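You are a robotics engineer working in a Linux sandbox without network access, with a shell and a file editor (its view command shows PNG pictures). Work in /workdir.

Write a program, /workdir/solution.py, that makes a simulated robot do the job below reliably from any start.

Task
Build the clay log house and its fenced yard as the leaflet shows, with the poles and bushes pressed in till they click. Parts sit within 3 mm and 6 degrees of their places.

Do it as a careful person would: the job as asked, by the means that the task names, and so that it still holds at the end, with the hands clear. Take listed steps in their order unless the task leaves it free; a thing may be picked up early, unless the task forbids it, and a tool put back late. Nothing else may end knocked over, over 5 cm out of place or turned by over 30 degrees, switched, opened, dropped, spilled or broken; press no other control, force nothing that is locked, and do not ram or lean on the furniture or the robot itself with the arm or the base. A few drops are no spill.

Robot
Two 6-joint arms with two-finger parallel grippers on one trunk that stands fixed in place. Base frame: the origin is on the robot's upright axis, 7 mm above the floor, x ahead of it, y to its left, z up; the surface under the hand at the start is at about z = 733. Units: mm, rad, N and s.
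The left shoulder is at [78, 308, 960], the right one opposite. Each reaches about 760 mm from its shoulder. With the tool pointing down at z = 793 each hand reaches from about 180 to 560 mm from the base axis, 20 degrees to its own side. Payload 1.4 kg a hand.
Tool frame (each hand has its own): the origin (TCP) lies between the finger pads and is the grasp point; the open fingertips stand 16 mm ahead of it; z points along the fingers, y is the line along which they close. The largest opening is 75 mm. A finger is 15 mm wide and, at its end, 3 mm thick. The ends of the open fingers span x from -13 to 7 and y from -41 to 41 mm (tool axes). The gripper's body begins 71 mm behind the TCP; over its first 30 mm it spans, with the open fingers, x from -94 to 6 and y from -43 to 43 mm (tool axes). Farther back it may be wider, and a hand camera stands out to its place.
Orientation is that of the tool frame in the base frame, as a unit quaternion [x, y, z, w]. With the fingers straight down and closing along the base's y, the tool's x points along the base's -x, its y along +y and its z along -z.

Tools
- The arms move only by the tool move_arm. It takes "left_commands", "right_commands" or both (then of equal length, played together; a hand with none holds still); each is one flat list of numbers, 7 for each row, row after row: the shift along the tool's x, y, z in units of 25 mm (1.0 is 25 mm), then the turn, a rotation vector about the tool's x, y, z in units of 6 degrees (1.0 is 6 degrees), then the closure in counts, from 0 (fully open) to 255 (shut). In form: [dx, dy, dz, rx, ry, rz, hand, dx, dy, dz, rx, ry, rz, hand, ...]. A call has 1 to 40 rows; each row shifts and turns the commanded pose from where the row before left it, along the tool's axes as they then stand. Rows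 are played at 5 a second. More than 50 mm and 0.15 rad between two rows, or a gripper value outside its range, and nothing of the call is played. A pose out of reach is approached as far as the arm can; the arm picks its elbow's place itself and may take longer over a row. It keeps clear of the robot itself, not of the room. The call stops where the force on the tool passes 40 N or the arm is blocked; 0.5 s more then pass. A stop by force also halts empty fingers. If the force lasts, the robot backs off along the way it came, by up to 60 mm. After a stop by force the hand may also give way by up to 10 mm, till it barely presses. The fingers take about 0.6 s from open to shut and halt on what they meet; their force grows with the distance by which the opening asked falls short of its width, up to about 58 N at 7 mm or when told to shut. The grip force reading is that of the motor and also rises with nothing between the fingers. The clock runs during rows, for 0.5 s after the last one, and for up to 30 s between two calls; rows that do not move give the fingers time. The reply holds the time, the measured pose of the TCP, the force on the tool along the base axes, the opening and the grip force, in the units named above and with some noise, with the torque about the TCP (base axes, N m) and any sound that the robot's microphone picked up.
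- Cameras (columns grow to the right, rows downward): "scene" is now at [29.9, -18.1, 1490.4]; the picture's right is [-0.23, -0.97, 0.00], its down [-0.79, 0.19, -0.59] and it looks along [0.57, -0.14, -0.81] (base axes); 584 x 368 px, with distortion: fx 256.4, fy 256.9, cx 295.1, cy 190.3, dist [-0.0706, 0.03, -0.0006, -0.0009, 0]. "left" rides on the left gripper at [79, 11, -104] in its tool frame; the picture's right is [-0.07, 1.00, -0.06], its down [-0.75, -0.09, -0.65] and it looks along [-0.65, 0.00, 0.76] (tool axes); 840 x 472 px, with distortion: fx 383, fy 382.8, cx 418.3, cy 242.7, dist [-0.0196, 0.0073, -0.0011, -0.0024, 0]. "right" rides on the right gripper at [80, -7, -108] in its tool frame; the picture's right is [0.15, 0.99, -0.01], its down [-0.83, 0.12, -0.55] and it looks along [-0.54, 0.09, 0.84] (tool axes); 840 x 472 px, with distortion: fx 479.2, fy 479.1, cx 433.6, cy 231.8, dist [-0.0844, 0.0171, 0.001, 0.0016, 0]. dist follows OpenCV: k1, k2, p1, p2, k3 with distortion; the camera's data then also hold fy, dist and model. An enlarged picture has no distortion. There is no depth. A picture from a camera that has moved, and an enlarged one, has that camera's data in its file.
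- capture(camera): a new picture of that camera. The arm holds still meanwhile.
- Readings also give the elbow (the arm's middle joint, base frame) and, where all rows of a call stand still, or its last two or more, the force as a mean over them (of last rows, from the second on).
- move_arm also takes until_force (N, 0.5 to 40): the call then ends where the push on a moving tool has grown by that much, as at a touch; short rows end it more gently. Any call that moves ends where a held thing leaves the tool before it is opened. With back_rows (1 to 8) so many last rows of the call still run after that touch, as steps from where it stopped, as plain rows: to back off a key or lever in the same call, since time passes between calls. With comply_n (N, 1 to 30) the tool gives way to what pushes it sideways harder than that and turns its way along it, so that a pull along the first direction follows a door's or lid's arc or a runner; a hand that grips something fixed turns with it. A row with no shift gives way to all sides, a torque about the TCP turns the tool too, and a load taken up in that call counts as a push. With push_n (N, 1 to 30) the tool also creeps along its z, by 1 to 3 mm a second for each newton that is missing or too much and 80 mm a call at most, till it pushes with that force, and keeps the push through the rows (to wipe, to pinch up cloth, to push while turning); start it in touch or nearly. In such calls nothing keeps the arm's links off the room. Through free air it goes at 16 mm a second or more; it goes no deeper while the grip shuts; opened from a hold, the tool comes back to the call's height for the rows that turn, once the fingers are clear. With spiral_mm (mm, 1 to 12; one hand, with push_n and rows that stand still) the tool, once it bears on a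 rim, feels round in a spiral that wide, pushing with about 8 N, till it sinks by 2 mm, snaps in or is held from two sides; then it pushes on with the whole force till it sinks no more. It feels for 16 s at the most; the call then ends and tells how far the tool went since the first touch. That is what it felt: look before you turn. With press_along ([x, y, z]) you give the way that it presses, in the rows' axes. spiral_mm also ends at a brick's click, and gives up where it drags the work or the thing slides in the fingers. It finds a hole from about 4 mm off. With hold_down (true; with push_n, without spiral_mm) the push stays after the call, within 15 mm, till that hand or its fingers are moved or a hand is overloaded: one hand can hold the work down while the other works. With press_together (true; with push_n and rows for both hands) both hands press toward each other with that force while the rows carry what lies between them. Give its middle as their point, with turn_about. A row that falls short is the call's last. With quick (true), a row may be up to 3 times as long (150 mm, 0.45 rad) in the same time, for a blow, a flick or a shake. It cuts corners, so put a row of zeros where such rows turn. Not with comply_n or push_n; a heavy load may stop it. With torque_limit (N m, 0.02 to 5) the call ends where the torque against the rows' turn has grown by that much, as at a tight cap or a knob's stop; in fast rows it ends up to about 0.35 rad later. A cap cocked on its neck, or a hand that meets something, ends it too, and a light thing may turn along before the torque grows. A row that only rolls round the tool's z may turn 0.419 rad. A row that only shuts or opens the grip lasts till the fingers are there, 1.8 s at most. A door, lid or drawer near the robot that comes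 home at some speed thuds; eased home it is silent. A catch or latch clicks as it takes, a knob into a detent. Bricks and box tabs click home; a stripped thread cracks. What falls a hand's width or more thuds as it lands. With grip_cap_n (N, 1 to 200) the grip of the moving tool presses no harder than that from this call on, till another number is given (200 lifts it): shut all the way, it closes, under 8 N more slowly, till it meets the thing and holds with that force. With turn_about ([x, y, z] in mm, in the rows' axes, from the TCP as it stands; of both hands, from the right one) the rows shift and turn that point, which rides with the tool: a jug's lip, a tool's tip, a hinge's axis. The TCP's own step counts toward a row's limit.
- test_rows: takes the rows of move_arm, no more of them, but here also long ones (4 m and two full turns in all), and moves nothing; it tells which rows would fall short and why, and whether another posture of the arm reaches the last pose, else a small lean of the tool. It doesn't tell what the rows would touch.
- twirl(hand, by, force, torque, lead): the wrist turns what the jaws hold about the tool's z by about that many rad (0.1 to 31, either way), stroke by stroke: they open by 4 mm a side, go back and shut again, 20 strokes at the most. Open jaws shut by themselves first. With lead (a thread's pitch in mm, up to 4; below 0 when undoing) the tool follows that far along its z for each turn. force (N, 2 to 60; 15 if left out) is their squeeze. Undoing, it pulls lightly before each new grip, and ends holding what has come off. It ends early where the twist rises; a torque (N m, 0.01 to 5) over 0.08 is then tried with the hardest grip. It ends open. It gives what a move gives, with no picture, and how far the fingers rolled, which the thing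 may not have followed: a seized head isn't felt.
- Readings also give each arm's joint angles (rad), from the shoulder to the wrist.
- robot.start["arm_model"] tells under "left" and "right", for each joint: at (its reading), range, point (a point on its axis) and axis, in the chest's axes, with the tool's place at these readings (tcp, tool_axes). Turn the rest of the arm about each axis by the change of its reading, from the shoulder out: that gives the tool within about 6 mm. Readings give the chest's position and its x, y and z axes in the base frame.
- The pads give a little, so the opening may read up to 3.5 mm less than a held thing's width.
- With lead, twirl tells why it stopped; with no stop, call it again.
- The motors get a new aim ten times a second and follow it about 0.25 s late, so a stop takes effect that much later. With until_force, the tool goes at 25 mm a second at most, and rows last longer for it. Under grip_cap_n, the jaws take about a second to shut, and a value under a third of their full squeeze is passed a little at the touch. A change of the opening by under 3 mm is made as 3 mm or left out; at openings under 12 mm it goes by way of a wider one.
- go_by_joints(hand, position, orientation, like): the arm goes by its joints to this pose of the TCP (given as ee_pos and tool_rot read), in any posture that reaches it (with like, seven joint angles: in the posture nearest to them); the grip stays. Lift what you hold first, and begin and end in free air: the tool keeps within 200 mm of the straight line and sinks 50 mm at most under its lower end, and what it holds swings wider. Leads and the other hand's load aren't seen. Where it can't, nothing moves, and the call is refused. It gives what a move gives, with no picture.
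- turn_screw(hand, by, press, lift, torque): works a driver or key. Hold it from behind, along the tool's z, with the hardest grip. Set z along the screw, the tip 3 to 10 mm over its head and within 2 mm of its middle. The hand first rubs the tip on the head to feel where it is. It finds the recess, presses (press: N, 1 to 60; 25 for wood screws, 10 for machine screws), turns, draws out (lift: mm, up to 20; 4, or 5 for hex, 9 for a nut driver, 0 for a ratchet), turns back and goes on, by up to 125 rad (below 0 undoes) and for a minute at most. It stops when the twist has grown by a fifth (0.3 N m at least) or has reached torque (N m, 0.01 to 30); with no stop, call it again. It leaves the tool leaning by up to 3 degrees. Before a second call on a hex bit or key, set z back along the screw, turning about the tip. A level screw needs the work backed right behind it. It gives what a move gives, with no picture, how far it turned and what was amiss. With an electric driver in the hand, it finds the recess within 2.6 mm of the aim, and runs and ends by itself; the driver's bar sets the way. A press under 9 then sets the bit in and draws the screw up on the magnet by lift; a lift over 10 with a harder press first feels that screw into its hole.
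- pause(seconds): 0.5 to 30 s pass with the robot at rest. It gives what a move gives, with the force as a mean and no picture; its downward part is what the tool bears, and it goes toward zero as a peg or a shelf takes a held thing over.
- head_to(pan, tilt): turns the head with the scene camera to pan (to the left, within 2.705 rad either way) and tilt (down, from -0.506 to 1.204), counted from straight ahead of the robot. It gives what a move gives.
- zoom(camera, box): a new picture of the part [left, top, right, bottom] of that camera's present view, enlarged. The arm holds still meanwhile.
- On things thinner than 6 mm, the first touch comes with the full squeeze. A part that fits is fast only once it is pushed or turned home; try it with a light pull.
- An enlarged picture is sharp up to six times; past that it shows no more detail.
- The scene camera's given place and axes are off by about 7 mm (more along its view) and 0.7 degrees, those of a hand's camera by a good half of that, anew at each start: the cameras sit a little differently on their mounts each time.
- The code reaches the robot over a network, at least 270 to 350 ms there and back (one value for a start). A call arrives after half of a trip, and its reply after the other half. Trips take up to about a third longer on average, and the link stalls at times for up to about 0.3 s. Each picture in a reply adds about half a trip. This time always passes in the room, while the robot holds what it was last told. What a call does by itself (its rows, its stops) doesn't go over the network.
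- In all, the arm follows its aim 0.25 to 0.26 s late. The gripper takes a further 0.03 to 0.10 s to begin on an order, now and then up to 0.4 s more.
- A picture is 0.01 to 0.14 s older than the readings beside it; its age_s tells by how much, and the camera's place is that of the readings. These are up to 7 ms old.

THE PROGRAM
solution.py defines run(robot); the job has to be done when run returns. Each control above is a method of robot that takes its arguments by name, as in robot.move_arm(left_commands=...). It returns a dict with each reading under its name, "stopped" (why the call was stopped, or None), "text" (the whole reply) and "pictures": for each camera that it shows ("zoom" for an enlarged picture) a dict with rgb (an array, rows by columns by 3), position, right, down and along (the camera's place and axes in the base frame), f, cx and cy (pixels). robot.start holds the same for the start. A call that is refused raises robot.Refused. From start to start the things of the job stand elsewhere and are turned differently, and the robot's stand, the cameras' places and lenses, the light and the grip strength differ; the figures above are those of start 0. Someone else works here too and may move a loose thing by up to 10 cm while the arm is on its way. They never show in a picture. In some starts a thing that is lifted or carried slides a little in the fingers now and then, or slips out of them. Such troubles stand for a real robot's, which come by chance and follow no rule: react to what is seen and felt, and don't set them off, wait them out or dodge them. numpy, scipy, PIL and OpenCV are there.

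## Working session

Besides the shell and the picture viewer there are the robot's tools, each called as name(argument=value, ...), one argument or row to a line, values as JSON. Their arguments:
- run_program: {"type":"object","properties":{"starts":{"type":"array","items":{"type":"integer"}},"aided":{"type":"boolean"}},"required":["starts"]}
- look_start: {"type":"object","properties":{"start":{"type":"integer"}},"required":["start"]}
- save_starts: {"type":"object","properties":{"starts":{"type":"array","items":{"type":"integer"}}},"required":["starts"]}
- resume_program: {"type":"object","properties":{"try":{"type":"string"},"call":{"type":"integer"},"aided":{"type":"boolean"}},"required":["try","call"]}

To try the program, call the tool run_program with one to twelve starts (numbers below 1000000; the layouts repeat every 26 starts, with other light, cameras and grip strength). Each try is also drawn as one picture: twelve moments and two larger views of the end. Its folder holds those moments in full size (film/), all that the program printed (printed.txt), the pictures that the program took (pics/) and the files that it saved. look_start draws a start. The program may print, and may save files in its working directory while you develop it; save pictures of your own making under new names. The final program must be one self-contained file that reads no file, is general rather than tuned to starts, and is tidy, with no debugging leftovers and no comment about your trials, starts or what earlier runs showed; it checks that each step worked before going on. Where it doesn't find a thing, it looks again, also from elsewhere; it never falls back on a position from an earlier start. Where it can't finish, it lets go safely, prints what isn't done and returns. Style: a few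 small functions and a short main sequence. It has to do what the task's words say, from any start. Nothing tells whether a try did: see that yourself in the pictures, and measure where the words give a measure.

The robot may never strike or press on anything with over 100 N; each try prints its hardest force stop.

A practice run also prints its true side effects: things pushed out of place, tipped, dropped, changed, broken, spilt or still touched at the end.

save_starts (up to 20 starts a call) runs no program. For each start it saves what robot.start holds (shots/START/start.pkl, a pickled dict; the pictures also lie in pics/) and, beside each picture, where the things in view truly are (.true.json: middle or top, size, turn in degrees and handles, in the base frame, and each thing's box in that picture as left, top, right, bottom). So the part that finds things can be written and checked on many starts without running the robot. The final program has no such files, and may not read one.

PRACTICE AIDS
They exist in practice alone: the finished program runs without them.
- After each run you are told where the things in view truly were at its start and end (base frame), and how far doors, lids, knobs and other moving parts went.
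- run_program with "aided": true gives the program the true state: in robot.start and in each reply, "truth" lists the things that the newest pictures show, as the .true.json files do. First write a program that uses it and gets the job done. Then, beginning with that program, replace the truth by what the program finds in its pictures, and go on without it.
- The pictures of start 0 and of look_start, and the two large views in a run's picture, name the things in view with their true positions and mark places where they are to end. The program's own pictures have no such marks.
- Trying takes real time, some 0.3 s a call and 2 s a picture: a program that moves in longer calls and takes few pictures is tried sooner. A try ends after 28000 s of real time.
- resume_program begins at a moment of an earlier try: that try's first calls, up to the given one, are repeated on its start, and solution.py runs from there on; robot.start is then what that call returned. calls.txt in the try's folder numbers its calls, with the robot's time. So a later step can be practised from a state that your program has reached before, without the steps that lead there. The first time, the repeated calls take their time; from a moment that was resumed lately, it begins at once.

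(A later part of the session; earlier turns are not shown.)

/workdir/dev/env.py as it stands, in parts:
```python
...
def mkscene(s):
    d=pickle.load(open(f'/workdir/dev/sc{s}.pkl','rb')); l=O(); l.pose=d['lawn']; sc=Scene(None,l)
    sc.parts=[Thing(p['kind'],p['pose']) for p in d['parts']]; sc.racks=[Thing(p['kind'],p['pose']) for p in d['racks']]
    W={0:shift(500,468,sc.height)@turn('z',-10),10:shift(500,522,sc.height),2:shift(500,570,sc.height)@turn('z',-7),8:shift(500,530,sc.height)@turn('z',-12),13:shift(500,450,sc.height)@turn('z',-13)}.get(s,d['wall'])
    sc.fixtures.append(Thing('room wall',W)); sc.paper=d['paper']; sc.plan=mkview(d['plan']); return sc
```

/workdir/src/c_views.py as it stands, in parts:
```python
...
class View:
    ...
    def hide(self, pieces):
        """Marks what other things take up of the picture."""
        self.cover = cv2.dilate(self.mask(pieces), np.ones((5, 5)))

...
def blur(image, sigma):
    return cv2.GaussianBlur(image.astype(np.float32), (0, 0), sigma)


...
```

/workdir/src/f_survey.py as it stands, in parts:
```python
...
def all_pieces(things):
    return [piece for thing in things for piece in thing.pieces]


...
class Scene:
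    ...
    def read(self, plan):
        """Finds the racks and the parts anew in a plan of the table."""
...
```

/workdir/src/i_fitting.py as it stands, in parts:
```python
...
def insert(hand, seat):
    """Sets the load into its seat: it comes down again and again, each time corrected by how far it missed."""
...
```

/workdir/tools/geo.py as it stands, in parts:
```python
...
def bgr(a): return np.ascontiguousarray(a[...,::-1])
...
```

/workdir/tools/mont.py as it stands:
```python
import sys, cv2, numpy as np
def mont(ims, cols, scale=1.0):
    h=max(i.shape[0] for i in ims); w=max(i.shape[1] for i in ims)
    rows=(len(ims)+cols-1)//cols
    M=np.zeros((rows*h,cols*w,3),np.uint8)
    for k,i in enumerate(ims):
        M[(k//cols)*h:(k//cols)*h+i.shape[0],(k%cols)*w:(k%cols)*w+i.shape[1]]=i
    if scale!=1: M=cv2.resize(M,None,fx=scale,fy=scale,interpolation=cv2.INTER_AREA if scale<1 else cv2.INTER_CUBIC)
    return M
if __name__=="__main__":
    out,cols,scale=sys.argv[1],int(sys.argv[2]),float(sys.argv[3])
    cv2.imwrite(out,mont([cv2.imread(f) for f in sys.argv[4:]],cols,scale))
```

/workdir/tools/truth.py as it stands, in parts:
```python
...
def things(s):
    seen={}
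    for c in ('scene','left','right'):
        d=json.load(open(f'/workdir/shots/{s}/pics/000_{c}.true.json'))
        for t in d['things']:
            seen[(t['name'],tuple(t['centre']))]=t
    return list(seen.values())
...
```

```bash
cd /workdir && cat src/i_fitting.py src/j_boards.py; for f in dev/m1.py dev/m2.py dev/m3.py dev/dbg.py dev/env.py dev/t9.py dev/mock.py dev/t10.py dev/t12.py; do echo "#### $f"; cat $f; done; ls runs tools shots
```

```text
# ---------------------------------------------------------------- fitting parts

ENTRIES = {  # heights over the seat: where a part comes between others, where it has to be in line; its leading point
    'lower side wall': (60, 60, (0, 0, 0)), 'window wall': (24, 24, (0, 0, 0)), 'gable': (18, 6, (0, 0, 18)),
    'plain end wall': (33, 33, (0, 0, 27)), 'doorway wall': (33, 33, (0, 0, 27)), 'door': (8, 8, (10, 0, -8)),
    'short fence': (8, 8, (0, 0, -8)), 'long fence': (8, 8, (0, 0, -8)), 'pole': (7, 7, (0, 0, -7)),
    'bush': (7, 7, (0, 0, -7)), 'beam': (9, 7, (0, 0, 0)), 'roof half': (8, 4, (0, 0, 25))}
CLICKING = ('pole', 'bush')


def measure(hand, cameras):
    """Looks from two sides how the load lies beside the lawn; the other hand goes on to a new side if it has to."""
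    watcher, views = hand.other, []
    for looker in (hand, watcher, watcher, watcher):
        if looker is watcher and (len(cameras) == 1 or any(norm(view.pose - cameras[-1]) < 20 for view in views)):
            watcher.travel(*watcher.viewpoints(hand.held, cameras, (260, 320, 400), (25, 35, 50)))
            cameras.append(watcher.arm.pose @ watcher.arm.mount)
        views += filter(None, [looker.lawn_view(hand.held)])
        if len(views) == 2:
            part = hand.held
            spread = (3, 3, 4, 4, 4, 0.1) if part.kind in ROUND else (4, 1.5, 4, 1.5, 4, 1.5)
            score, found = located([hand.screened(view, part) if norm(view.pose - hand.tool @ hand.arm.mount) < 5 else watcher.screened(view, part) for view in views], part, spread, hand.scene.lawn.pose[2, 3])
            if score < 0.15:
                raise Lost(f'the {part.kind} is not seen in the fingers')
            hand.arm.load.pose = inv(hand.tool) @ found.pose
            return
    raise Lost('the lawn is not made out')


def press(hand, seat, cameras):
    """Pushes the load home; tells whether it got there."""
    arm, kind = hand.arm, hand.arm.load.kind
    for force in (10, 18, 26, 33) if kind in CLICKING else (5, 10, 15):
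        arm.slide(hand.holding(seat), 10, (0, 0, -force))
        DBG(' pushed', force, untwist(inv(seat) @ hand.held.pose), arm.reply[arm.name + '_wrist_force'], SOUND(arm.reply))
        if 'snap' in arm.reply['text']:
            return True
        if kind not in CLICKING and (hand.held.pose - seat)[2, 3] < 2:
            measure(hand, cameras)
            if (abs(difference(hand.held.pose, seat)) < (2, 2, 1.2, 3, 3, 3)).all():
                return True
    return False


def insert(hand, seat):
    """Sets the load into its seat: it comes down again and again, each time corrected by how far it missed."""
    arm, kind = hand.arm, hand.arm.load.kind
    clear, entry, tip = ENTRIES[kind]
    tip = shift(*tip)
    goal = shift(z=entry) @ seat @ tip
    if kind == 'door':
        goal = goal @ shift(x=-3) @ turn('y', 14)
    hand.travel(hand.holding(shift(z=clear - entry + 30) @ goal @ inv(tip)))
    cameras = [arm.pose @ arm.mount]
    measure(hand, cameras)
    aim = shift(z=clear - entry + 5) @ goal
    arm.stroke(hand.holding(aim @ inv(tip)), 16)
    trim = difference(aim, hand.held.pose @ tip)
    DBG(' trim', trim)
    for attempt in range(14):
        spot = shift(*apply(turn('z', 137.5 * attempt), (0.45 * max(0, attempt - 2) ** 0.5, 0, 0))) @ goal
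        arm.stroke(hand.holding(nudged(shift(z=-8) @ spot, trim) @ inv(tip)), clear - entry + 24)
        miss = difference(spot, hand.held.pose @ tip)
        DBG(' landed', untwist(inv(goal) @ hand.held.pose @ tip), arm.reply[arm.name + '_wrist_force'])
        if norm(miss[:2]) < 4:
            if kind == 'door':
                arm.slide(hand.holding(shift(z=5) @ seat), 5, 3 * seat[:3, 0] - (0, 0, 4))
            if (hand.held.pose - seat)[2, 3] > entry - 3:
                arm.slide(shift(z=-2) @ arm.pose, 5, (0, 0, -7))
                DBG(' probed', untwist(inv(seat) @ hand.held.pose), arm.reply[arm.name + '_wrist_force'])
            if (hand.held.pose - seat)[2, 3] < entry - 3 and press(hand, seat, cameras):
                return
        trim += miss * (0.7, 0.7, 0, 0, 0, 0.7)
        arm.slide(shift(z=clear + 12 - (hand.held.pose - seat)[2, 3]) @ arm.pose, 8)
        if attempt % 2:
            measure(hand, cameras)
    raise Trouble(f'the {kind} does not go in')


def drag_lawn(hands, way):
    scene = hands[0].scene
    lawn, goal = scene.lawn, shift(*way) @ scene.lawn.pose
    for _ in range(7):
        miss = difference(goal, lawn.pose)
        if norm(miss[:2]) < 15:
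            return
        options = []
        for dowel, hand in product(scene.house[1:5], hands):
            lever = np.cross(dowel.pose[:3, 3] - lawn.pose[:3, 3], unit(miss[:3]))[2]
            rate = np.degrees(np.sign(lever) * max(abs(lever) - 12, 1) / (75 ** 2 + lever ** 2))
            length = min(norm(miss[:2]), (miss[5] + 13 * np.sign(rate)) / rate)
            things = [thing for thing in scene.things if norm(thing.pose - dowel.pose) > 1]
            move = best_move([hand.arm], things, [dowel], [shift(*unit(miss[:3]) * length + (0, 0, 45)) @ dowel.pose])
            if move:
                options.append((length, hand, dowel, move[2]))
        if not options:
            raise Trouble('the lawn is out of reach')
        length, hand, dowel, grip = best_first(options)[0]
        hand.grasp(dowel, grip)
        start = hand.arm.pose
        hand.arm.haul(unit(miss[:2]) * length, 11)
        lawn.pose = shift(*(hand.arm.pose - start)[:2, 3]) @ lawn.pose
        DBG('hauled', length, difference(hand.arm.pose, start), hand.arm.reply[hand.arm.name + '_wrist_force'])
        hand.let_go()
        seen = lawn.seen_in(hand.picture(dowel, scene.house[0].pieces[0]))
        DBG('lawn', difference(seen, lawn.pose))
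        lawn.move_to(seen)
        hand.travel(hand.arm.parked)
#### dev/m1.py
def run(robot):
    arms=[Arm(robot,n) for n in ('left','right')]
    for arm in arms: arm.park()
    head=Head(robot); lawn=Lawn(head)
    calibrate(arms,head,lawn); print(untwist(lawn.pose)+[0,0,21,0,0,0])
    plan=head.survey(lawn.pose[2,3]-18); LOG.append(dict(plan=plan.__dict__,lawn=lawn.pose,arms=[(a.offsets,a.mount) for a in arms]))
    for arm in arms:
        c=np.array([450,lawn.pose[1,3]-arm.side*300,lawn.pose[2,3]]); y=np.clip(c[1],-400,330)
        for T in (shift(330,y*.6,900)@turn('z',-arm.side*25)@turn('y',-20)@DOWN,shift(450,y,900)@turn('y',-10)@DOWN):
            arm.jump(arm.inverse(T)); LOG.append(arm.look(c,300).__dict__)
        arm.park()
#### dev/m2.py
def run(robot):
    arms=[Arm(robot,n) for n in ('left','right')]
    for arm in arms: arm.park()
    head=Head(robot); lawn=Lawn(head)
    head.correction=upright(lawn.pose)@inv(lawn.pose); lawn.pose=upright(lawn.pose)
    plan=head.survey(lawn.pose[2,3]-18); LOG.append(dict(plan=plan.__dict__,lawn=lawn.pose))
#### dev/m3.py
def work(arms,scene):
    lawn=scene.lawn; STATE['scene']=scene
    hands=[Hand(a,scene) for a in arms]; hands[0].other,hands[1].other=hands[::-1]
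    seen=lawn.seen_in(scene.head.look(lawn.pose[:3,3],5)); lawn.move_to(seen)
    for kind,place in chain(*STEPS):
        if kind=='bush' or any(k==kind and norm(p-place)<1 for k,p in scene.built): continue
        CKPT(arms,scene)
        move=best_move(arms,scene.things,[p for p in scene.parts if p.kind==kind],turns_of(kind,lawn.pose@place))
        DBG('=====',kind,move and move[0].name)
        if not move: continue
        arm,part,grip,seat=move; hand=hands[arms.index(arm)]
        try:
            hand.other.park()
            hand.examine(part,grip); hand.take(part,grip); insert(hand,seat); scene.built.append((kind,place))
        except Trouble as e: DBG('TROUBLE',e)
        hand.let_go()
    for h in hands: h.park()
def run(robot):
    arms,scene=RESTORE(robot)
    work(arms,scene)
    scene.head.look(scene.lawn.pose[:3,3],6)
#### dev/dbg.py

# ---- development hooks
import pickle, time, traceback
np.set_printoptions(precision=2, suppress=True, linewidth=200)
LOG=[]; REPLIES=[]
def P(*a):
    print(*a,file=open('dbg.txt','a'))
class Spy:
    def __init__(s,robot): s.r=robot; s.start=robot.start; s.Refused=robot.Refused; s.n=0; s.t=0
    def __getattr__(s,name):
        def call(**kw):
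            r=getattr(s.r,name)(**kw); s.n+=1; s.t=r.get('time_s',s.t)
            REPLIES.append((name,kw,{k:({c:{a:b for a,b in p.items() if a!='rgb'} for c,p in v.items()} if k=='pictures' else v) for k,v in r.items()}))
            return r
        return call
_ls=least_squares
def least_squares(f,x,**kw):
    r=_ls(f,x,**kw)
    if len(x)==34 and kw['loss']=='cauchy': P('cal',r.x,'res',np.sort(abs(f(r.x)))[-4:])
    return r
_run=run
def run(robot):
    global SPY
    SPY=Spy(robot); t0=time.time()
    try: _run(SPY)
    finally:
        pickle.dump(dict(start=dict(SPY.start),replies=REPLIES,log=LOG),open('log.pkl','wb')); print('real s',round(time.time()-t0),'cpu',round(time.process_time()))
import os
NPIC=[0]
def SOUND(r): return [l for l in r['text'].split('\n') if 'heard' in l]
def DBG(tag,*a):
    if a and isinstance(a[0],list) and a[0] and isinstance(a[0][0],View):
        views,thing=a[:2]; a=(thing.kind,)+a[2:]; NPIC[0]+=1; ims=[]
        for v in views:
            im=np.ascontiguousarray(v.rgb[...,::-1]); im[cv2.morphologyEx(v.cover,cv2.MORPH_GRADIENT,np.ones((2,2)))>0]=(255,0,255)
            for p in v.project(outline(v,thing.kind,thing.pose,3/v.scale(thing.pose[:3,3]))[0]).round().astype(int):
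                if 0<=p[1]<im.shape[0] and 0<=p[0]<im.shape[1]: im[p[1],p[0]]=(255,255,0)
            ims.append(im)
        cv2.imwrite(f'o{NPIC[0]:03d}.jpg',np.hstack(ims),[cv2.IMWRITE_JPEG_QUALITY,93])
        pickle.dump(([dict(rgb=v.rgb,lens=v.lens,pose=v.pose,cover=v.cover) for v in views],thing.__dict__),open(f'o{NPIC[0]:03d}.pkl','wb')); tag+=f' #{NPIC[0]}'
    P(f'[{SPY.n} {SPY.t:.0f}s]',tag,*[np.round(x,1) if isinstance(x,np.ndarray) else round(x,2) if isinstance(x,float) else x for x in a])
class _Pk(pickle.Pickler):
    def persistent_id(s,o):
        if isinstance(o,Spy): return 'robot'
        if isinstance(o,type) and globals().get(o.__name__) is o and o.__module__==Spy.__module__: return o.__name__
class _Un(pickle.Unpickler):
    def persistent_load(s,k): return SPY if k=='robot' else globals()[k]
def CKPT(*state):
    state[1].plan.__dict__.pop('colours',0)
    _Pk(open(f'ck{SPY.n}.pkl','wb')).dump(state); P('ckpt',SPY.n)
def RESTORE(robot):
    SPY.n=RESUME[1]; SPY.start=pickle.load(open(f'/workdir/runs/{RESUME[0]}/log.pkl','rb'))['start']; return _Un(open(f'/workdir/runs/{RESUME[0]}/ck{RESUME[1]}.pkl','rb')).load()
KINDS={'log gable':'gable','plank door':'door','ridge beam':'beam','corner pole':'pole','rose bush':'bush'}
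STATE={}
def TRUE(thing):
    """truth minus estimate, in the part's axes"""
    sc=STATE.get('scene'); lawn=part=None
    pts=np.vstack(pieces_of(thing.kind,np.eye(4))); c=apply(thing.pose,(pts.max(0)+pts.min(0))/2)
    for n,kw,r in REPLIES[::-1]:
        lawn=next((t for t in r.get('truth') or [] if 'lawn' in t['name']),None)
        if lawn: break
    if not lawn or not sc: return ''
    W=sc.lawn.pose@inv(shift(*np.array(lawn['centre'])-[0,0,21])@turn('z',lawn['yaw']))
    o=[(apply(W,t['centre'])-c,t) for t in REPLIES[-1][2].get('truth') or [] if KINDS.get(t['name'],t['name'])==thing.kind]
    if not o: return ''
    d,t=min(o,key=lambda e:norm(e[0])); yaw=(t['yaw']+heading(W[:,0])-heading(thing.pose[:,0])+45)%90-45
    return f"true{np.round(d@thing.pose[:3,:3],1)} yaw {yaw:.0f} tilt {t['tilt']}/{np.degrees(np.arccos(min(1,thing.pose[2,2]))):.0f}"
def LOCATED(views,part,spread,floor,found,score,options):
    DBG('located',views,found,score,untwist(inv(part.pose)@found.pose),' '.join(f'{s:.2f}' for s,_ in options),TRUE(found))
    pickle.dump((part.pose,spread,floor),open(f'g{NPIC[0]:03d}.pkl','wb'))
#### dev/env.py
import glob,pickle,time,sys,os
for f in sorted(glob.glob('/workdir/src/*.py')): exec(compile(open(f).read(),f,'exec'))
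sys.path.insert(0,'/workdir/tools'); from geo import loadpics,bgr,mont
np.set_printoptions(precision=2, suppress=True, linewidth=200)
class RB:
    def __init__(s,start): s.start=start
def mkarms(s=0):
    rb=RB(pickle.load(open(f'/workdir/shots/{s}/start.pkl','rb'))); return [Arm(rb,n) for n in ('left','right')]
class Replay:
    class Refused(Exception): pass
    def __init__(s,d):
        s.D=pickle.load(open(d+'/log.pkl','rb')); s.start=s.D['start']; s.n=0
        s.files=[f for f in sorted(glob.glob(d+'/pics/*.png'),key=lambda f:int(os.path.basename(f).split('_')[0])) if not os.path.basename(f).startswith('000_')]; s.k=0
    def __getattr__(s,name):
        def call(**kw):
            n,k,r=s.D['replies'][s.n]
            if name=='go_by_joints' and n!=name: raise s.Refused()
            assert n==name,(s.n,n,name); s.n+=1
            for p in r.get('pictures',{}).values(): p['rgb']=bgr(cv2.imread(s.files[s.k])); s.k+=1
            return r
        return call
from truth import things
KIND={'log gable':'gable','plank door':'door','ridge beam':'beam','corner pole':'pole','rose bush':'bush'}
def truthparts(s,lawn):
    th=things(s); t=[t for t in th if 'lawn' in t['name']][0]; W=lawn@inv(shift(*np.array(t['centre'])-[0,0,21])@turn('z',t['yaw'])); out=[]
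    for t in th:
        k=KIND.get(t['name'],t['name'])
        if k not in SHAPES: continue
        P=np.vstack([p for v in SHAPES[k].values() for p in v]); c=(P.max(0)+P.min(0))/2
        out.append((k,W@shift(*t['centre'])@turn('z',t['yaw']-(90 if k=='roof half' else 0))@shift(*-c),t['tilt']))
    return out
def mkview(d): return View(d['rgb'],d['lens'],d['pose'])
def draw(im,view,kind,pose,col=(255,255,0),s=1):
    pts=view.project(outline(view,kind,pose,1.5/view.scale(pose[:3,3])/s*2)[0])
    for p in ((pts+.5)*s-.5).round().astype(int):
        if 0<=p[1]<im.shape[0] and 0<=p[0]<im.shape[1]: im[p[1],p[0]]=col
class O: pass
def mkscene(s):
    d=pickle.load(open(f'/workdir/dev/sc{s}.pkl','rb')); l=O(); l.pose=d['lawn']; sc=Scene(None,l)
    sc.parts=[Thing(p['kind'],p['pose']) for p in d['parts']]; sc.racks=[Thing(p['kind'],p['pose']) for p in d['racks']]
    W={0:shift(500,468,sc.height)@turn('z',-10),10:shift(500,522,sc.height),2:shift(500,570,sc.height)@turn('z',-7),8:shift(500,530,sc.height)@turn('z',-12),13:shift(500,450,sc.height)@turn('z',-13)}.get(s,d['wall'])
    sc.fixtures.append(Thing('room wall',W)); sc.paper=d['paper']; sc.plan=mkview(d['plan']); return sc
#### dev/t9.py
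exec(open('/workdir/dev/env.py').read())
ims=[]
for s in [int(a) for a in sys.argv[2:]]:
    t=time.time(); sc=mkscene(s); arms=mkarms(s); A=arrangement(sc,arms); im=bgr(sc.plan.rgb)
    out=f'{s} '+' '.join(f'{b.kind[:4]}{w.astype(int)}' for b,w in A)+f' {time.time()-t:.1f}s'
    for b,w in A:
        rd=riders(b,sc.parts) if b.kind!='lawn' else []
        g=footprint([b],[(0,0),w],15); loose=[p for p in sc.parts if not any(p in riders(r,sc.parts) for r in sc.racks) and overlap(g,footprint([p]))]
        out+=' inway:'+','.join(p.kind[:4] for p in loose) if loose else ''
        cv2.polylines(im,[sc.plan.project(np.insert(footprint([b],[w])[:,0],2,sc.height+14,1)).astype(int)],True,(255,0,0),3)
        for p in loose: p.pose=shift(0,0,2000)@p.pose
        if b.kind=='lawn': sc.lawn.pose=shift(*w)@sc.lawn.pose
        else:
            for p in rd+[b]: p.pose=shift(*w)@p.pose
    t=time.time()
    for kind,place in chain(*STEPS):
        c=[p for p in sc.parts if p.kind==kind]; m=best_move(arms,sc.things,c,turns_of(kind,sc.lawn.pose@place))
        if m is None:
            if c[0].pose[2,3]<1500:
                pk=[a.name[0] for a in arms if any(best_move([a],sc.things,[p],[p.pose]) for p in c)]; out+=f' FAIL {kind} pick{pk}'
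            sc.parts.remove(c[0])
        else: sc.parts.remove(m[1])
        sc.built.append((kind,place))
    print(out,f'{time.time()-t:.1f}s'); ims.append(im[:700,:1400])
cv2.imwrite(f'v/{sys.argv[1]}.png',mont(ims,4,.33))
#### dev/mock.py
exec(open('/workdir/dev/env.py').read())
VERB=[0]
def DBG(*a):
    if VERB[0] or a[0] in('TROUBLE',): print(*[x for x in a if not isinstance(x,list)])
def SOUND(r): return ''
def CKPT(*a): pass
NC=Counter()
def _jump(self,angles):
    NC['jump']+=1
    if ((angles<JOINT_LOW)|(angles>JOINT_HIGH)).any(): print('LIMIT',angles)
    self.read=self.command=self.forward(angles)
def _play(self,path,**o):
    NC['play']+=1; NC['rows']+=len(path); self.read=self.command=self.forward(path[-1]); self.width=max(self.opening,getattr(self,'want',0)); self.reply=dict(self.reply,text='snap')
def _look(self,point,radius):
    NC['look']+=1; return View(np.zeros((475,840,3),np.uint8),self.lens,self.pose@self.mount)
Arm.jump=_jump; Arm.play=_play; Arm.look=_look; Arm.straining=lambda s,a,f:np.zeros(6); LAG=LAG*0+1e-6
_g=Hand.grasp
def g(self,thing,grip,*a): self.arm.want=grip.width; return _g(self,thing,grip,*a)
Hand.grasp=g
def located(views,part,*a): return 1,Thing(part.kind,part.pose)
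def mock(s):
    sc=mkscene(s); arms=mkarms(s); l=Lawn.__new__(Lawn); l.pose=sc.lawn.pose; sc.lawn=l; l.seen_in=lambda v:l.pose
    for a in arms: a.park()
    return sc,arms
STATE={}
class _H:
    def look(s,*a): return None
_mock=mock
def mock(s):
    sc,arms=_mock(s); sc.head=_H(); return sc,arms
#### dev/t10.py
exec(open('/workdir/dev/mock.py').read()); exec(compile(open('/workdir/dev/m3.py').read(),'/workdir/dev/m3.py','exec'))
import traceback
def DBG(*a):
    if a[0]=='=====': print(*a)
    if a[0]=='TROUBLE': traceback.print_exc()
t=time.time(); sc,arms=mock(1); sc.lawn.pose=shift(-163,-34)@sc.lawn.pose@turn('z',4); work(arms,sc); print(NC,time.time()-t,len(sc.built))
#### dev/t12.py
exec(open('/workdir/dev/env.py').read())
for s in (0,1,5,7,8,9,10,13,15,16,17,19):
    sc=mkscene(s); arms=mkarms(s)
    for p in sc.parts:
        if p.kind not in('beam','bush') or best_move(arms,sc.things,[p],[p.pose]): continue
        arm=nearer(arms,p); out=[]
        for g in grips_for(p.kind):
          for pose in (turns_of(p.kind,p.pose) if p.kind=='bush' else [p.pose]):
            tool=pose@g.pose
            if arm.slack(tool)<0: continue
            balls=arm_balls(arm,arm.inverse(tool),g.opening)+(0,0,4,0)
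            out.append(min((round(Obstacles([t]).clearance(balls),1),t.kind) for t in sc.things if t is not p))
        print(s,p.kind,(p.pose[:3,3]-(0,0,sc.height)).round(1),round(heading(p.pose[:,0])),max(out,default=None))
runs:
002_start1
003_start1
004_start12
006_start12
007_start0
008_start0
009_start0
010_start0
011_start10
011_start11
011_start3
011_start4
012_start17
012_start19
012_start9
013_start9
014_start17
014_start9
015_start9
016_start1
017_start1
018_start1
019_start1
020_start0
020_start10
020_start4
021_start0
021_start11
021_start13
021_start2
021_start3
021_start8
022_start1
022_start12
022_start14
022_start15
022_start16
022_start17
022_start18
022_start19
022_start5
022_start6
022_start7
022_start9
023_start1
024_start1
025_start1
026_start1
027_start1
028_start1

shots:
0
1
10
11
12
13
14
15
16
17
18
19
2
26
27
28
29
3
30
31
32
33
34
35
36
37
4
5
52
53
6
60
62
7
78
79
8
86
88
9

tools:
geo.py
mont.py
o.py
oc.py
truth.py
```

```bash
cd /workdir && ls dev/*.pkl v | head -80; cat tools/truth.py tools/geo.py tools/o.py; cat > dev/v1.py <<'E'
exec(open('/workdir/dev/env.py').read())
ims=[]
for s in [int(a) for a in sys.argv[1:]]:
    sc=mkscene(s); im=np.ascontiguousarray(bgr(sc.plan.rgb)); cv2.putText(im,str(s),(20,80),0,3,(0,0,255),5); ims.append(im[:730,100:1400])
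cv2.imwrite('v/a.png',mont(ims,3,.5))
E
python3 dev/v1.py 0 1 2 3 4 5 6 7 8 9 10 11
```

```text
dev/cal.pkl
dev/sc0.pkl
dev/sc1.pkl
dev/sc10.pkl
dev/sc11.pkl
dev/sc12.pkl
dev/sc13.pkl
dev/sc14.pkl
dev/sc15.pkl
dev/sc16.pkl
dev/sc17.pkl
dev/sc18.pkl
dev/sc19.pkl
dev/sc2.pkl
dev/sc3.pkl
dev/sc4.pkl
dev/sc5.pkl
dev/sc6.pkl
dev/sc7.pkl
dev/sc8.pkl
dev/sc9.pkl
dev/sight.pkl
dev/surv.pkl

v:
0.png
a.png
b.png
import json,sys
def things(s):
    seen={}
    for c in ('scene','left','right'):
        d=json.load(open(f'/workdir/shots/{s}/pics/000_{c}.true.json'))
        for t in d['things']:
            seen[(t['name'],tuple(t['centre']))]=t
    return list(seen.values())
if __name__=="__main__":
  for s in sys.argv[1:]:
    print(s,'; '.join(f"{t['name'].replace(' wall','').replace('log house ','').replace('log ','')} {[int(x) for x in t['centre']]} {t['yaw']:.0f}"+(f" T{t['tilt']}" if t['tilt'] else '') for t in things(s) if t['name'] not in ('long fence',) ).replace(', ',','))
import numpy as np, cv2, pickle, sys, glob
sys.path.insert(0,'/workdir/tools')
from mont import mont
np.set_printoptions(precision=2, suppress=True, linewidth=200)
def proj(p,X):
    d=np.asarray(X,float)-p['position']; z=d@p['along']
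    return np.stack([p['cx']+p['f']*(d@p['right'])/z,p['cy']+p['f']*(d@p['down'])/z],-1)
def ortho(pics,z,x0,x1,y0,y1,s=1):
    X,Y=np.meshgrid(np.arange(x1,x0,-s),np.arange(y1,y0,-s),indexing='ij'); P=np.stack([X,Y,X*0+z],-1)
    out=np.zeros(X.shape+(3,),np.uint8); best=np.zeros(X.shape)
    for p in pics:
        uv=proj(p,P).astype(np.float32); h,w=p['rgb'].shape[:2]
        m=np.minimum(np.minimum(uv[...,0],w-1-uv[...,0]),np.minimum(uv[...,1],h-1-uv[...,1]))
        im=cv2.remap(p['rgb'],uv[...,0],uv[...,1],cv2.INTER_LINEAR); k=m>best; out[k]=im[k]; best[k]=m[k]
    return out
def bgr(a): return np.ascontiguousarray(a[...,::-1])
import json, os
def loadpics(d):
    out=[]
    for f in sorted(glob.glob(d+'/pics/*.png'),key=lambda f:(int(os.path.basename(f).split('_')[0]),f)):
        p={k:(np.array(v) if isinstance(v,list) else v) for k,v in json.load(open(f[:-3]+'json')).items()}; p['rgb']=bgr(cv2.imread(f)); p['file']=os.path.basename(f); out.append(p)
    return out
def plane(p,T,hx,hy,s):
    X,Y=np.meshgrid(np.arange(-hx,hx+s/2,s),np.arange(-hy,hy+s/2,s)); P=np.stack([X,Y,X*0],-1)@T[:3,:3].T+T[:3,3]
    uv=proj(p,P).astype(np.float32); return cv2.remap(p['rgb'],uv[...,0],uv[...,1],cv2.INTER_CUBIC)
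import sys,cv2,numpy as np
sys.path.insert(0,'/workdir/tools'); from mont import mont
d=sys.argv[1]; s=float(sys.argv[2]); ims=[cv2.imread(f'/workdir/runs/{d}/o{int(n):03d}.jpg') for n in sys.argv[3:]]
w=max(i.shape[1] for i in ims); ims=[np.pad(i,((0,0),(0,w-i.shape[1]),(0,0))) for i in ims]
cv2.imwrite('/workdir/v/a.png',mont(ims,1 if s>.6 else 2,s))
```

View /workdir/v/a.png

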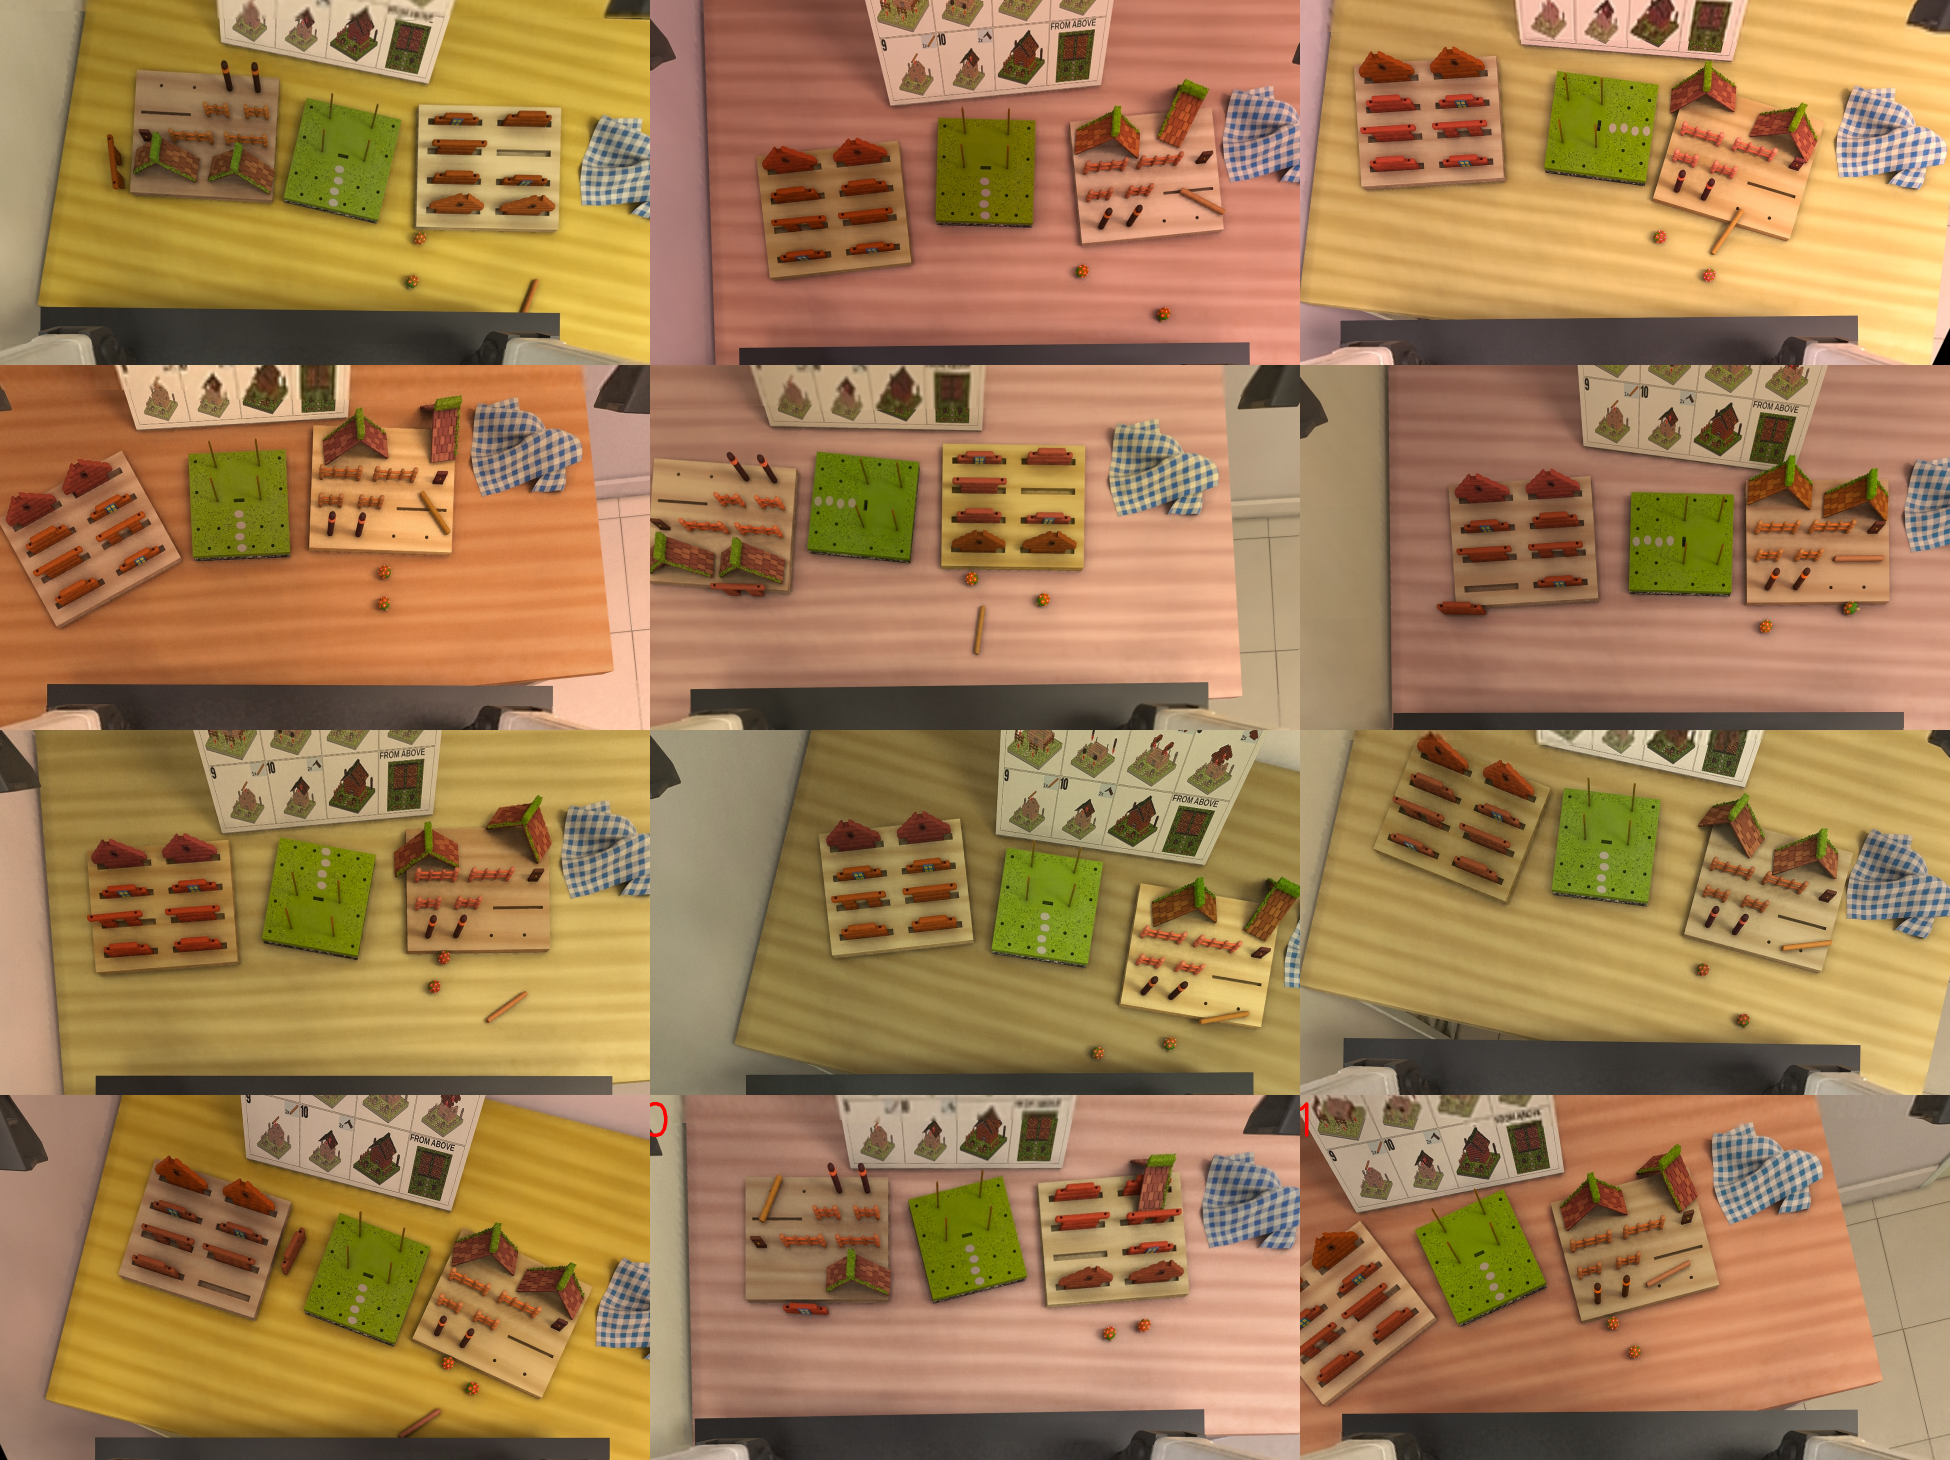

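```bash
cd /workdir && grep -l "sc{s}.pkl" dev/*.py; cat dev/t8.py; python3 - <<'E'
import sys; sys.path.insert(0,'tools')
from truth import things
for s in range(20):
    print(s,'; '.join(f"{t['name'][:9]} {[int(x) for x in t['centre']]} y{t['yaw']:.0f} T{t['tilt']}" for t in things(s) if t['name'] in('roof half','ridge beam') or 'lawn' in t['name']))
E
```

```text
dev/env.py
dev/t8.py
exec(open('/workdir/dev/env.py').read())
D=pickle.load(open('dev/surv.pkl','rb')); ims=[]
class O: pass
for s in [int(a) for a in sys.argv[2:]]:
    t=time.time()
    v=mkview(D[s][0]['plan']); l=O(); L=l.pose=D[s][0]['lawn']; im=bgr(v.rgb); sc=Scene(None,l); sc.read(v); out=f'{s} {sc.missing}'; parts=sc.parts
    for k,T,_ in truthparts(s,L):
        e=min(norm(p.pose[:2,3]-T[:2,3]) for p in parts if p.kind==k) if any(p.kind==k for p in parts) else 999
        if e>14: out+=f'   MISS {k} {e:.0f}'
    W=sc.fixtures[2].pose; print(out,untwist(W)[[1,5]],round(time.time()-t))
    for p in parts+sc.racks: draw(im,v,p.kind,p.pose)
    a,b=v.project(apply(W,[(-300,0,0),(300,0,0)])).astype(int); cv2.line(im,a,b,(255,0,0),2)
    ims.append(im[:700,:1400]); pickle.dump(dict(parts=[p.__dict__ for p in parts],racks=[p.__dict__ for p in sc.racks],wall=W,paper=sc.paper,lawn=L,plan=D[s][0]['plan']),open(f'dev/sc{s}.pkl','wb'))
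cv2.imwrite(f'v/{sys.argv[1]}.png',mont(ims,3,.45))
0 log house [484, -78, 772] y-102 T0; ridge bea [212, -451, 738] y-20 T0; roof half [451, 119, 778] y-102 T0; roof half [468, 266, 778] y-97 T0
1 log house [525, 14, 784] y-92 T0; ridge bea [460, -409, 763] y-118 T15; roof half [575, -225, 790] y86 T0; roof half [635, -370, 783] y157 T6
2 log house [560, -7, 776] y-8 T0; ridge bea [353, -251, 751] y145 T11; roof half [616, -205, 775] y86 T6; roof half [534, -363, 782] y64 T0
3 log house [538, 120, 789] y-87 T0; ridge bea [519, -262, 768] y-146 T15; roof half [645, -107, 794] y96 T0; roof half [687, -270, 788] y8 T6
4 log house [540, 164, 775] y174 T0; ridge bea [297, -61, 741] y-8 T0; roof half [421, 384, 780] y-97 T0; roof half [433, 521, 780] y-95 T0
5 log house [516, -64, 784] y178 T0; ridge bea [484, -410, 762] y90 T0; roof half [610, -257, 790] y85 T0; roof half [585, -405, 790] y87 T0
6 log house [536, 69, 775] y80 T0; ridge bea [325, -303, 741] y-54 T0; roof half [613, -139, 773] y-87 T6; roof half [656, -322, 780] y-124 T0
7 log house [510, -95, 789] y-99 T0; ridge bea [290, -439, 768] y-80 T15; roof half [497, -363, 795] y93 T0; roof half [508, -530, 788] y152 T6
8 log house [571, -3, 774] y-96 T0; ridge bea [380, -397, 753] y97 T15; roof half [608, -247, 773] y53 T6; roof half [540, -394, 780] y87 T0
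9 log house [496, -29, 778] y-110 T0; ridge bea [215, -134, 744] y124 T0; roof half [536, -259, 783] y81 T0; roof half [466, -387, 783] y63 T0
10 log house [527, -43, 785] y-77 T0; ridge bea [609, 340, 764] y-23 T15; roof half [447, 173, 790] y-94 T0; roof half [627, -397, 784] y2 T6
11 log house [492, 231, 777] y-66 T0; ridge bea [454, -135, 756] y117 T15; roof half [580, 8, 783] y105 T0; roof half [638, -134, 776] y-137 T6
12 log house [561, 60, 778] y169 T0; ridge bea [522, -339, 756] y96 T0; roof half [635, -180, 783] y97 T0; roof half [630, -337, 781] y96 T2
13 log house [543, -115, 777] y-130 T0; ridge bea [332, -319, 756] y78 T15; roof half [546, -348, 783] y74 T0; roof half [527, -485, 776] y176 T6
14 log house [566, -15, 771] y-108 T0; ridge bea [420, -270, 737] y-42 T0; roof half [575, 362, 776] y-77 T0; roof half [567, 220, 776] y-90 T0
15 log house [522, 75, 770] y-72 T0; ridge bea [550, -307, 748] y96 T0; roof half [654, -148, 776] y-85 T0; roof half [669, -285, 776] y96 T0
16 log house [518, 55, 781] y-86 T0; ridge bea [566, 428, 760] y-93 T0; roof half [431, 283, 786] y-94 T0; roof half [435, 421, 786] y-92 T0
17 log house [519, 15, 769] y-84 T0; ridge bea [435, 280, 748] y-85 T15; roof half [629, 366, 775] y69 T0; roof half [603, 217, 775] y74 T0
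18 log house [550, 33, 786] y-99 T0; ridge bea [478, -359, 764] y87 T0; roof half [600, -216, 792] y78 T0; roof half [587, -365, 792] y97 T0
19 log house [507, 18, 772] y-81 T0; ridge bea [472, -336, 738] y103 T0; roof half [658, -153, 777] y95 T0; roof half [688, -304, 777] y88 T0
```

```bash
cd /workdir && ls runs/027_start1/ck* runs/028_start1; cat runs/028_start1/dbg.txt | tail -5; grep -n "=====\|ckpt" runs/027_start1/dbg.txt | head -60; head -3 runs/027_start1/calls.txt; tail -2 runs/027_start1/calls.txt
```

```text
runs/027_start1/ck125.pkl
runs/027_start1/ck160.pkl
runs/027_start1/ck187.pkl
runs/027_start1/ck207.pkl
runs/027_start1/ck235.pkl
runs/027_start1/ck263.pkl
runs/027_start1/ck298.pkl
runs/027_start1/ck328.pkl
runs/027_start1/ck358.pkl
runs/027_start1/ck384.pkl
runs/027_start1/ck408.pkl
runs/027_start1/ck424.pkl
runs/027_start1/ck557.pkl
runs/027_start1/ck636.pkl
runs/027_start1/ck639.pkl
runs/027_start1/ck98.pkl

runs/028_start1:
calls.txt
dbg.txt
film
film.png
log.pkl
o001.jpg
o001.pkl
o002.jpg
o002.pkl
pics
printed.txt
solution.py
[112 158s] bush #1 bush
[112 158s] head #2 bush
[{'name': 'rose bush', 'centre': [241.0, -333.0, 755.0], 'size': [23.0, 23.0, 29.0], 'yaw': 179.0, 'tilt': 51, 'foot_top_z': [737.0, 774.0]}, {'name': 'rose bush', 'centre': [328.0, -172.0, 755.0], 'size': [23.0, 23.0, 29.0], 'yaw': 89.0, 'tilt': 51, 'foot_top_z': [737.0, 774.0]}]
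1:ckpt 98
2:[98 0s] ===== lower side wall left
15:ckpt 125
16:[125 179s] ===== lower side wall left
30:ckpt 160
31:[160 227s] ===== door right
43:ckpt 187
44:[187 266s] ===== doorway wall left
51:ckpt 207
52:[207 294s] ===== plain end wall left
64:ckpt 235
65:[235 335s] ===== short fence right
77:ckpt 263
78:[263 375s] ===== short fence right
92:ckpt 298
93:[298 424s] ===== long fence right
105:ckpt 328
106:[328 466s] ===== long fence right
118:ckpt 358
119:[358 507s] ===== pole right
130:ckpt 384
131:[384 545s] ===== pole right
142:ckpt 408
143:[408 580s] ===== window wall left
150:ckpt 424
151:[424 603s] ===== window wall left
257:ckpt 557
258:[557 800s] ===== gable left
301:ckpt 636
302:[636 924s] ===== gable left
304:ckpt 639
305:[639 928s] ===== beam None
306:ckpt 639
307:[639 928s] ===== roof half None
308:ckpt 639
309:[639 928s] ===== roof half right
1 1.3 s go_by_joints
2 2.8 s go_by_joints
3 4.2 s head_to
849 1203.2 s go_by_joints
850 1203.5 s zoom
```

```bash
cd /workdir && (python3 dev/t8.py s0 0 1 2 3 4 5 6 7 8 9 > /tmp/s0.txt 2>&1 &  python3 dev/t8.py s1 10 11 12 13 14 15 16 17 18 19 > /tmp/s1.txt 2>&1; wait); cat /tmp/s0.txt /tmp/s1.txt
cat > dev/v2.py <<'E'
exec(open('/workdir/dev/env.py').read())
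ims=[]
for s in range(20):
    sc=mkscene(s); plan=sc.plan; plan.hide(all_pieces(sc.house+sc.racks))
    colours = blur(plan.colours, 3)
    away = cv2.distanceTransform(1-plan.cover, cv2.DIST_L2, 3)
    alike = (norm(colours - np.median(colours[abs(away-40)<30], 0), axis=2) < 0.09) & (away<240)
    alike = cv2.morphologyEx(alike.astype(np.uint8), cv2.MORPH_OPEN, np.ones((15,15))) | plan.cover
    alike = cv2.morphologyEx(alike, cv2.MORPH_CLOSE, np.ones((61,61)),borderValue=0)
    im=np.ascontiguousarray(bgr(sc.plan.rgb)); im[alike<=sc.paper]//=3; ims.append(im[:730,100:1400])
cv2.imwrite('v/a.png',mont(ims,4,.33))
E
python3 dev/v2.py
```

```text
0 [] [698.   0.] 22
1 [] [580.     1.83] 16
2 [] [700.    -0.46] 16
3 [] [702.   0.] 16
4 [] [698.   0.] 20
5 [] [518.     0.46] 19
6 [] [598.     4.57] 16
7 [] [470.   -13.93] 16
8 [] [702.   0.] 15
9 [] [552.   -14.36] 17
10 [] [702.   0.] 20
11 [] [700.     0.46] 17
12 [] [596.     3.66] 16
13 [] [698.   0.] 17
14 [] [520.     4.57] 16
15 [] [612.     8.64] 15
16 [] [586.    -0.46] 16
17 [] [554.    -0.92] 16
18 [] [590.    -2.75] 19
19 [] [604.    11.75] 15
```

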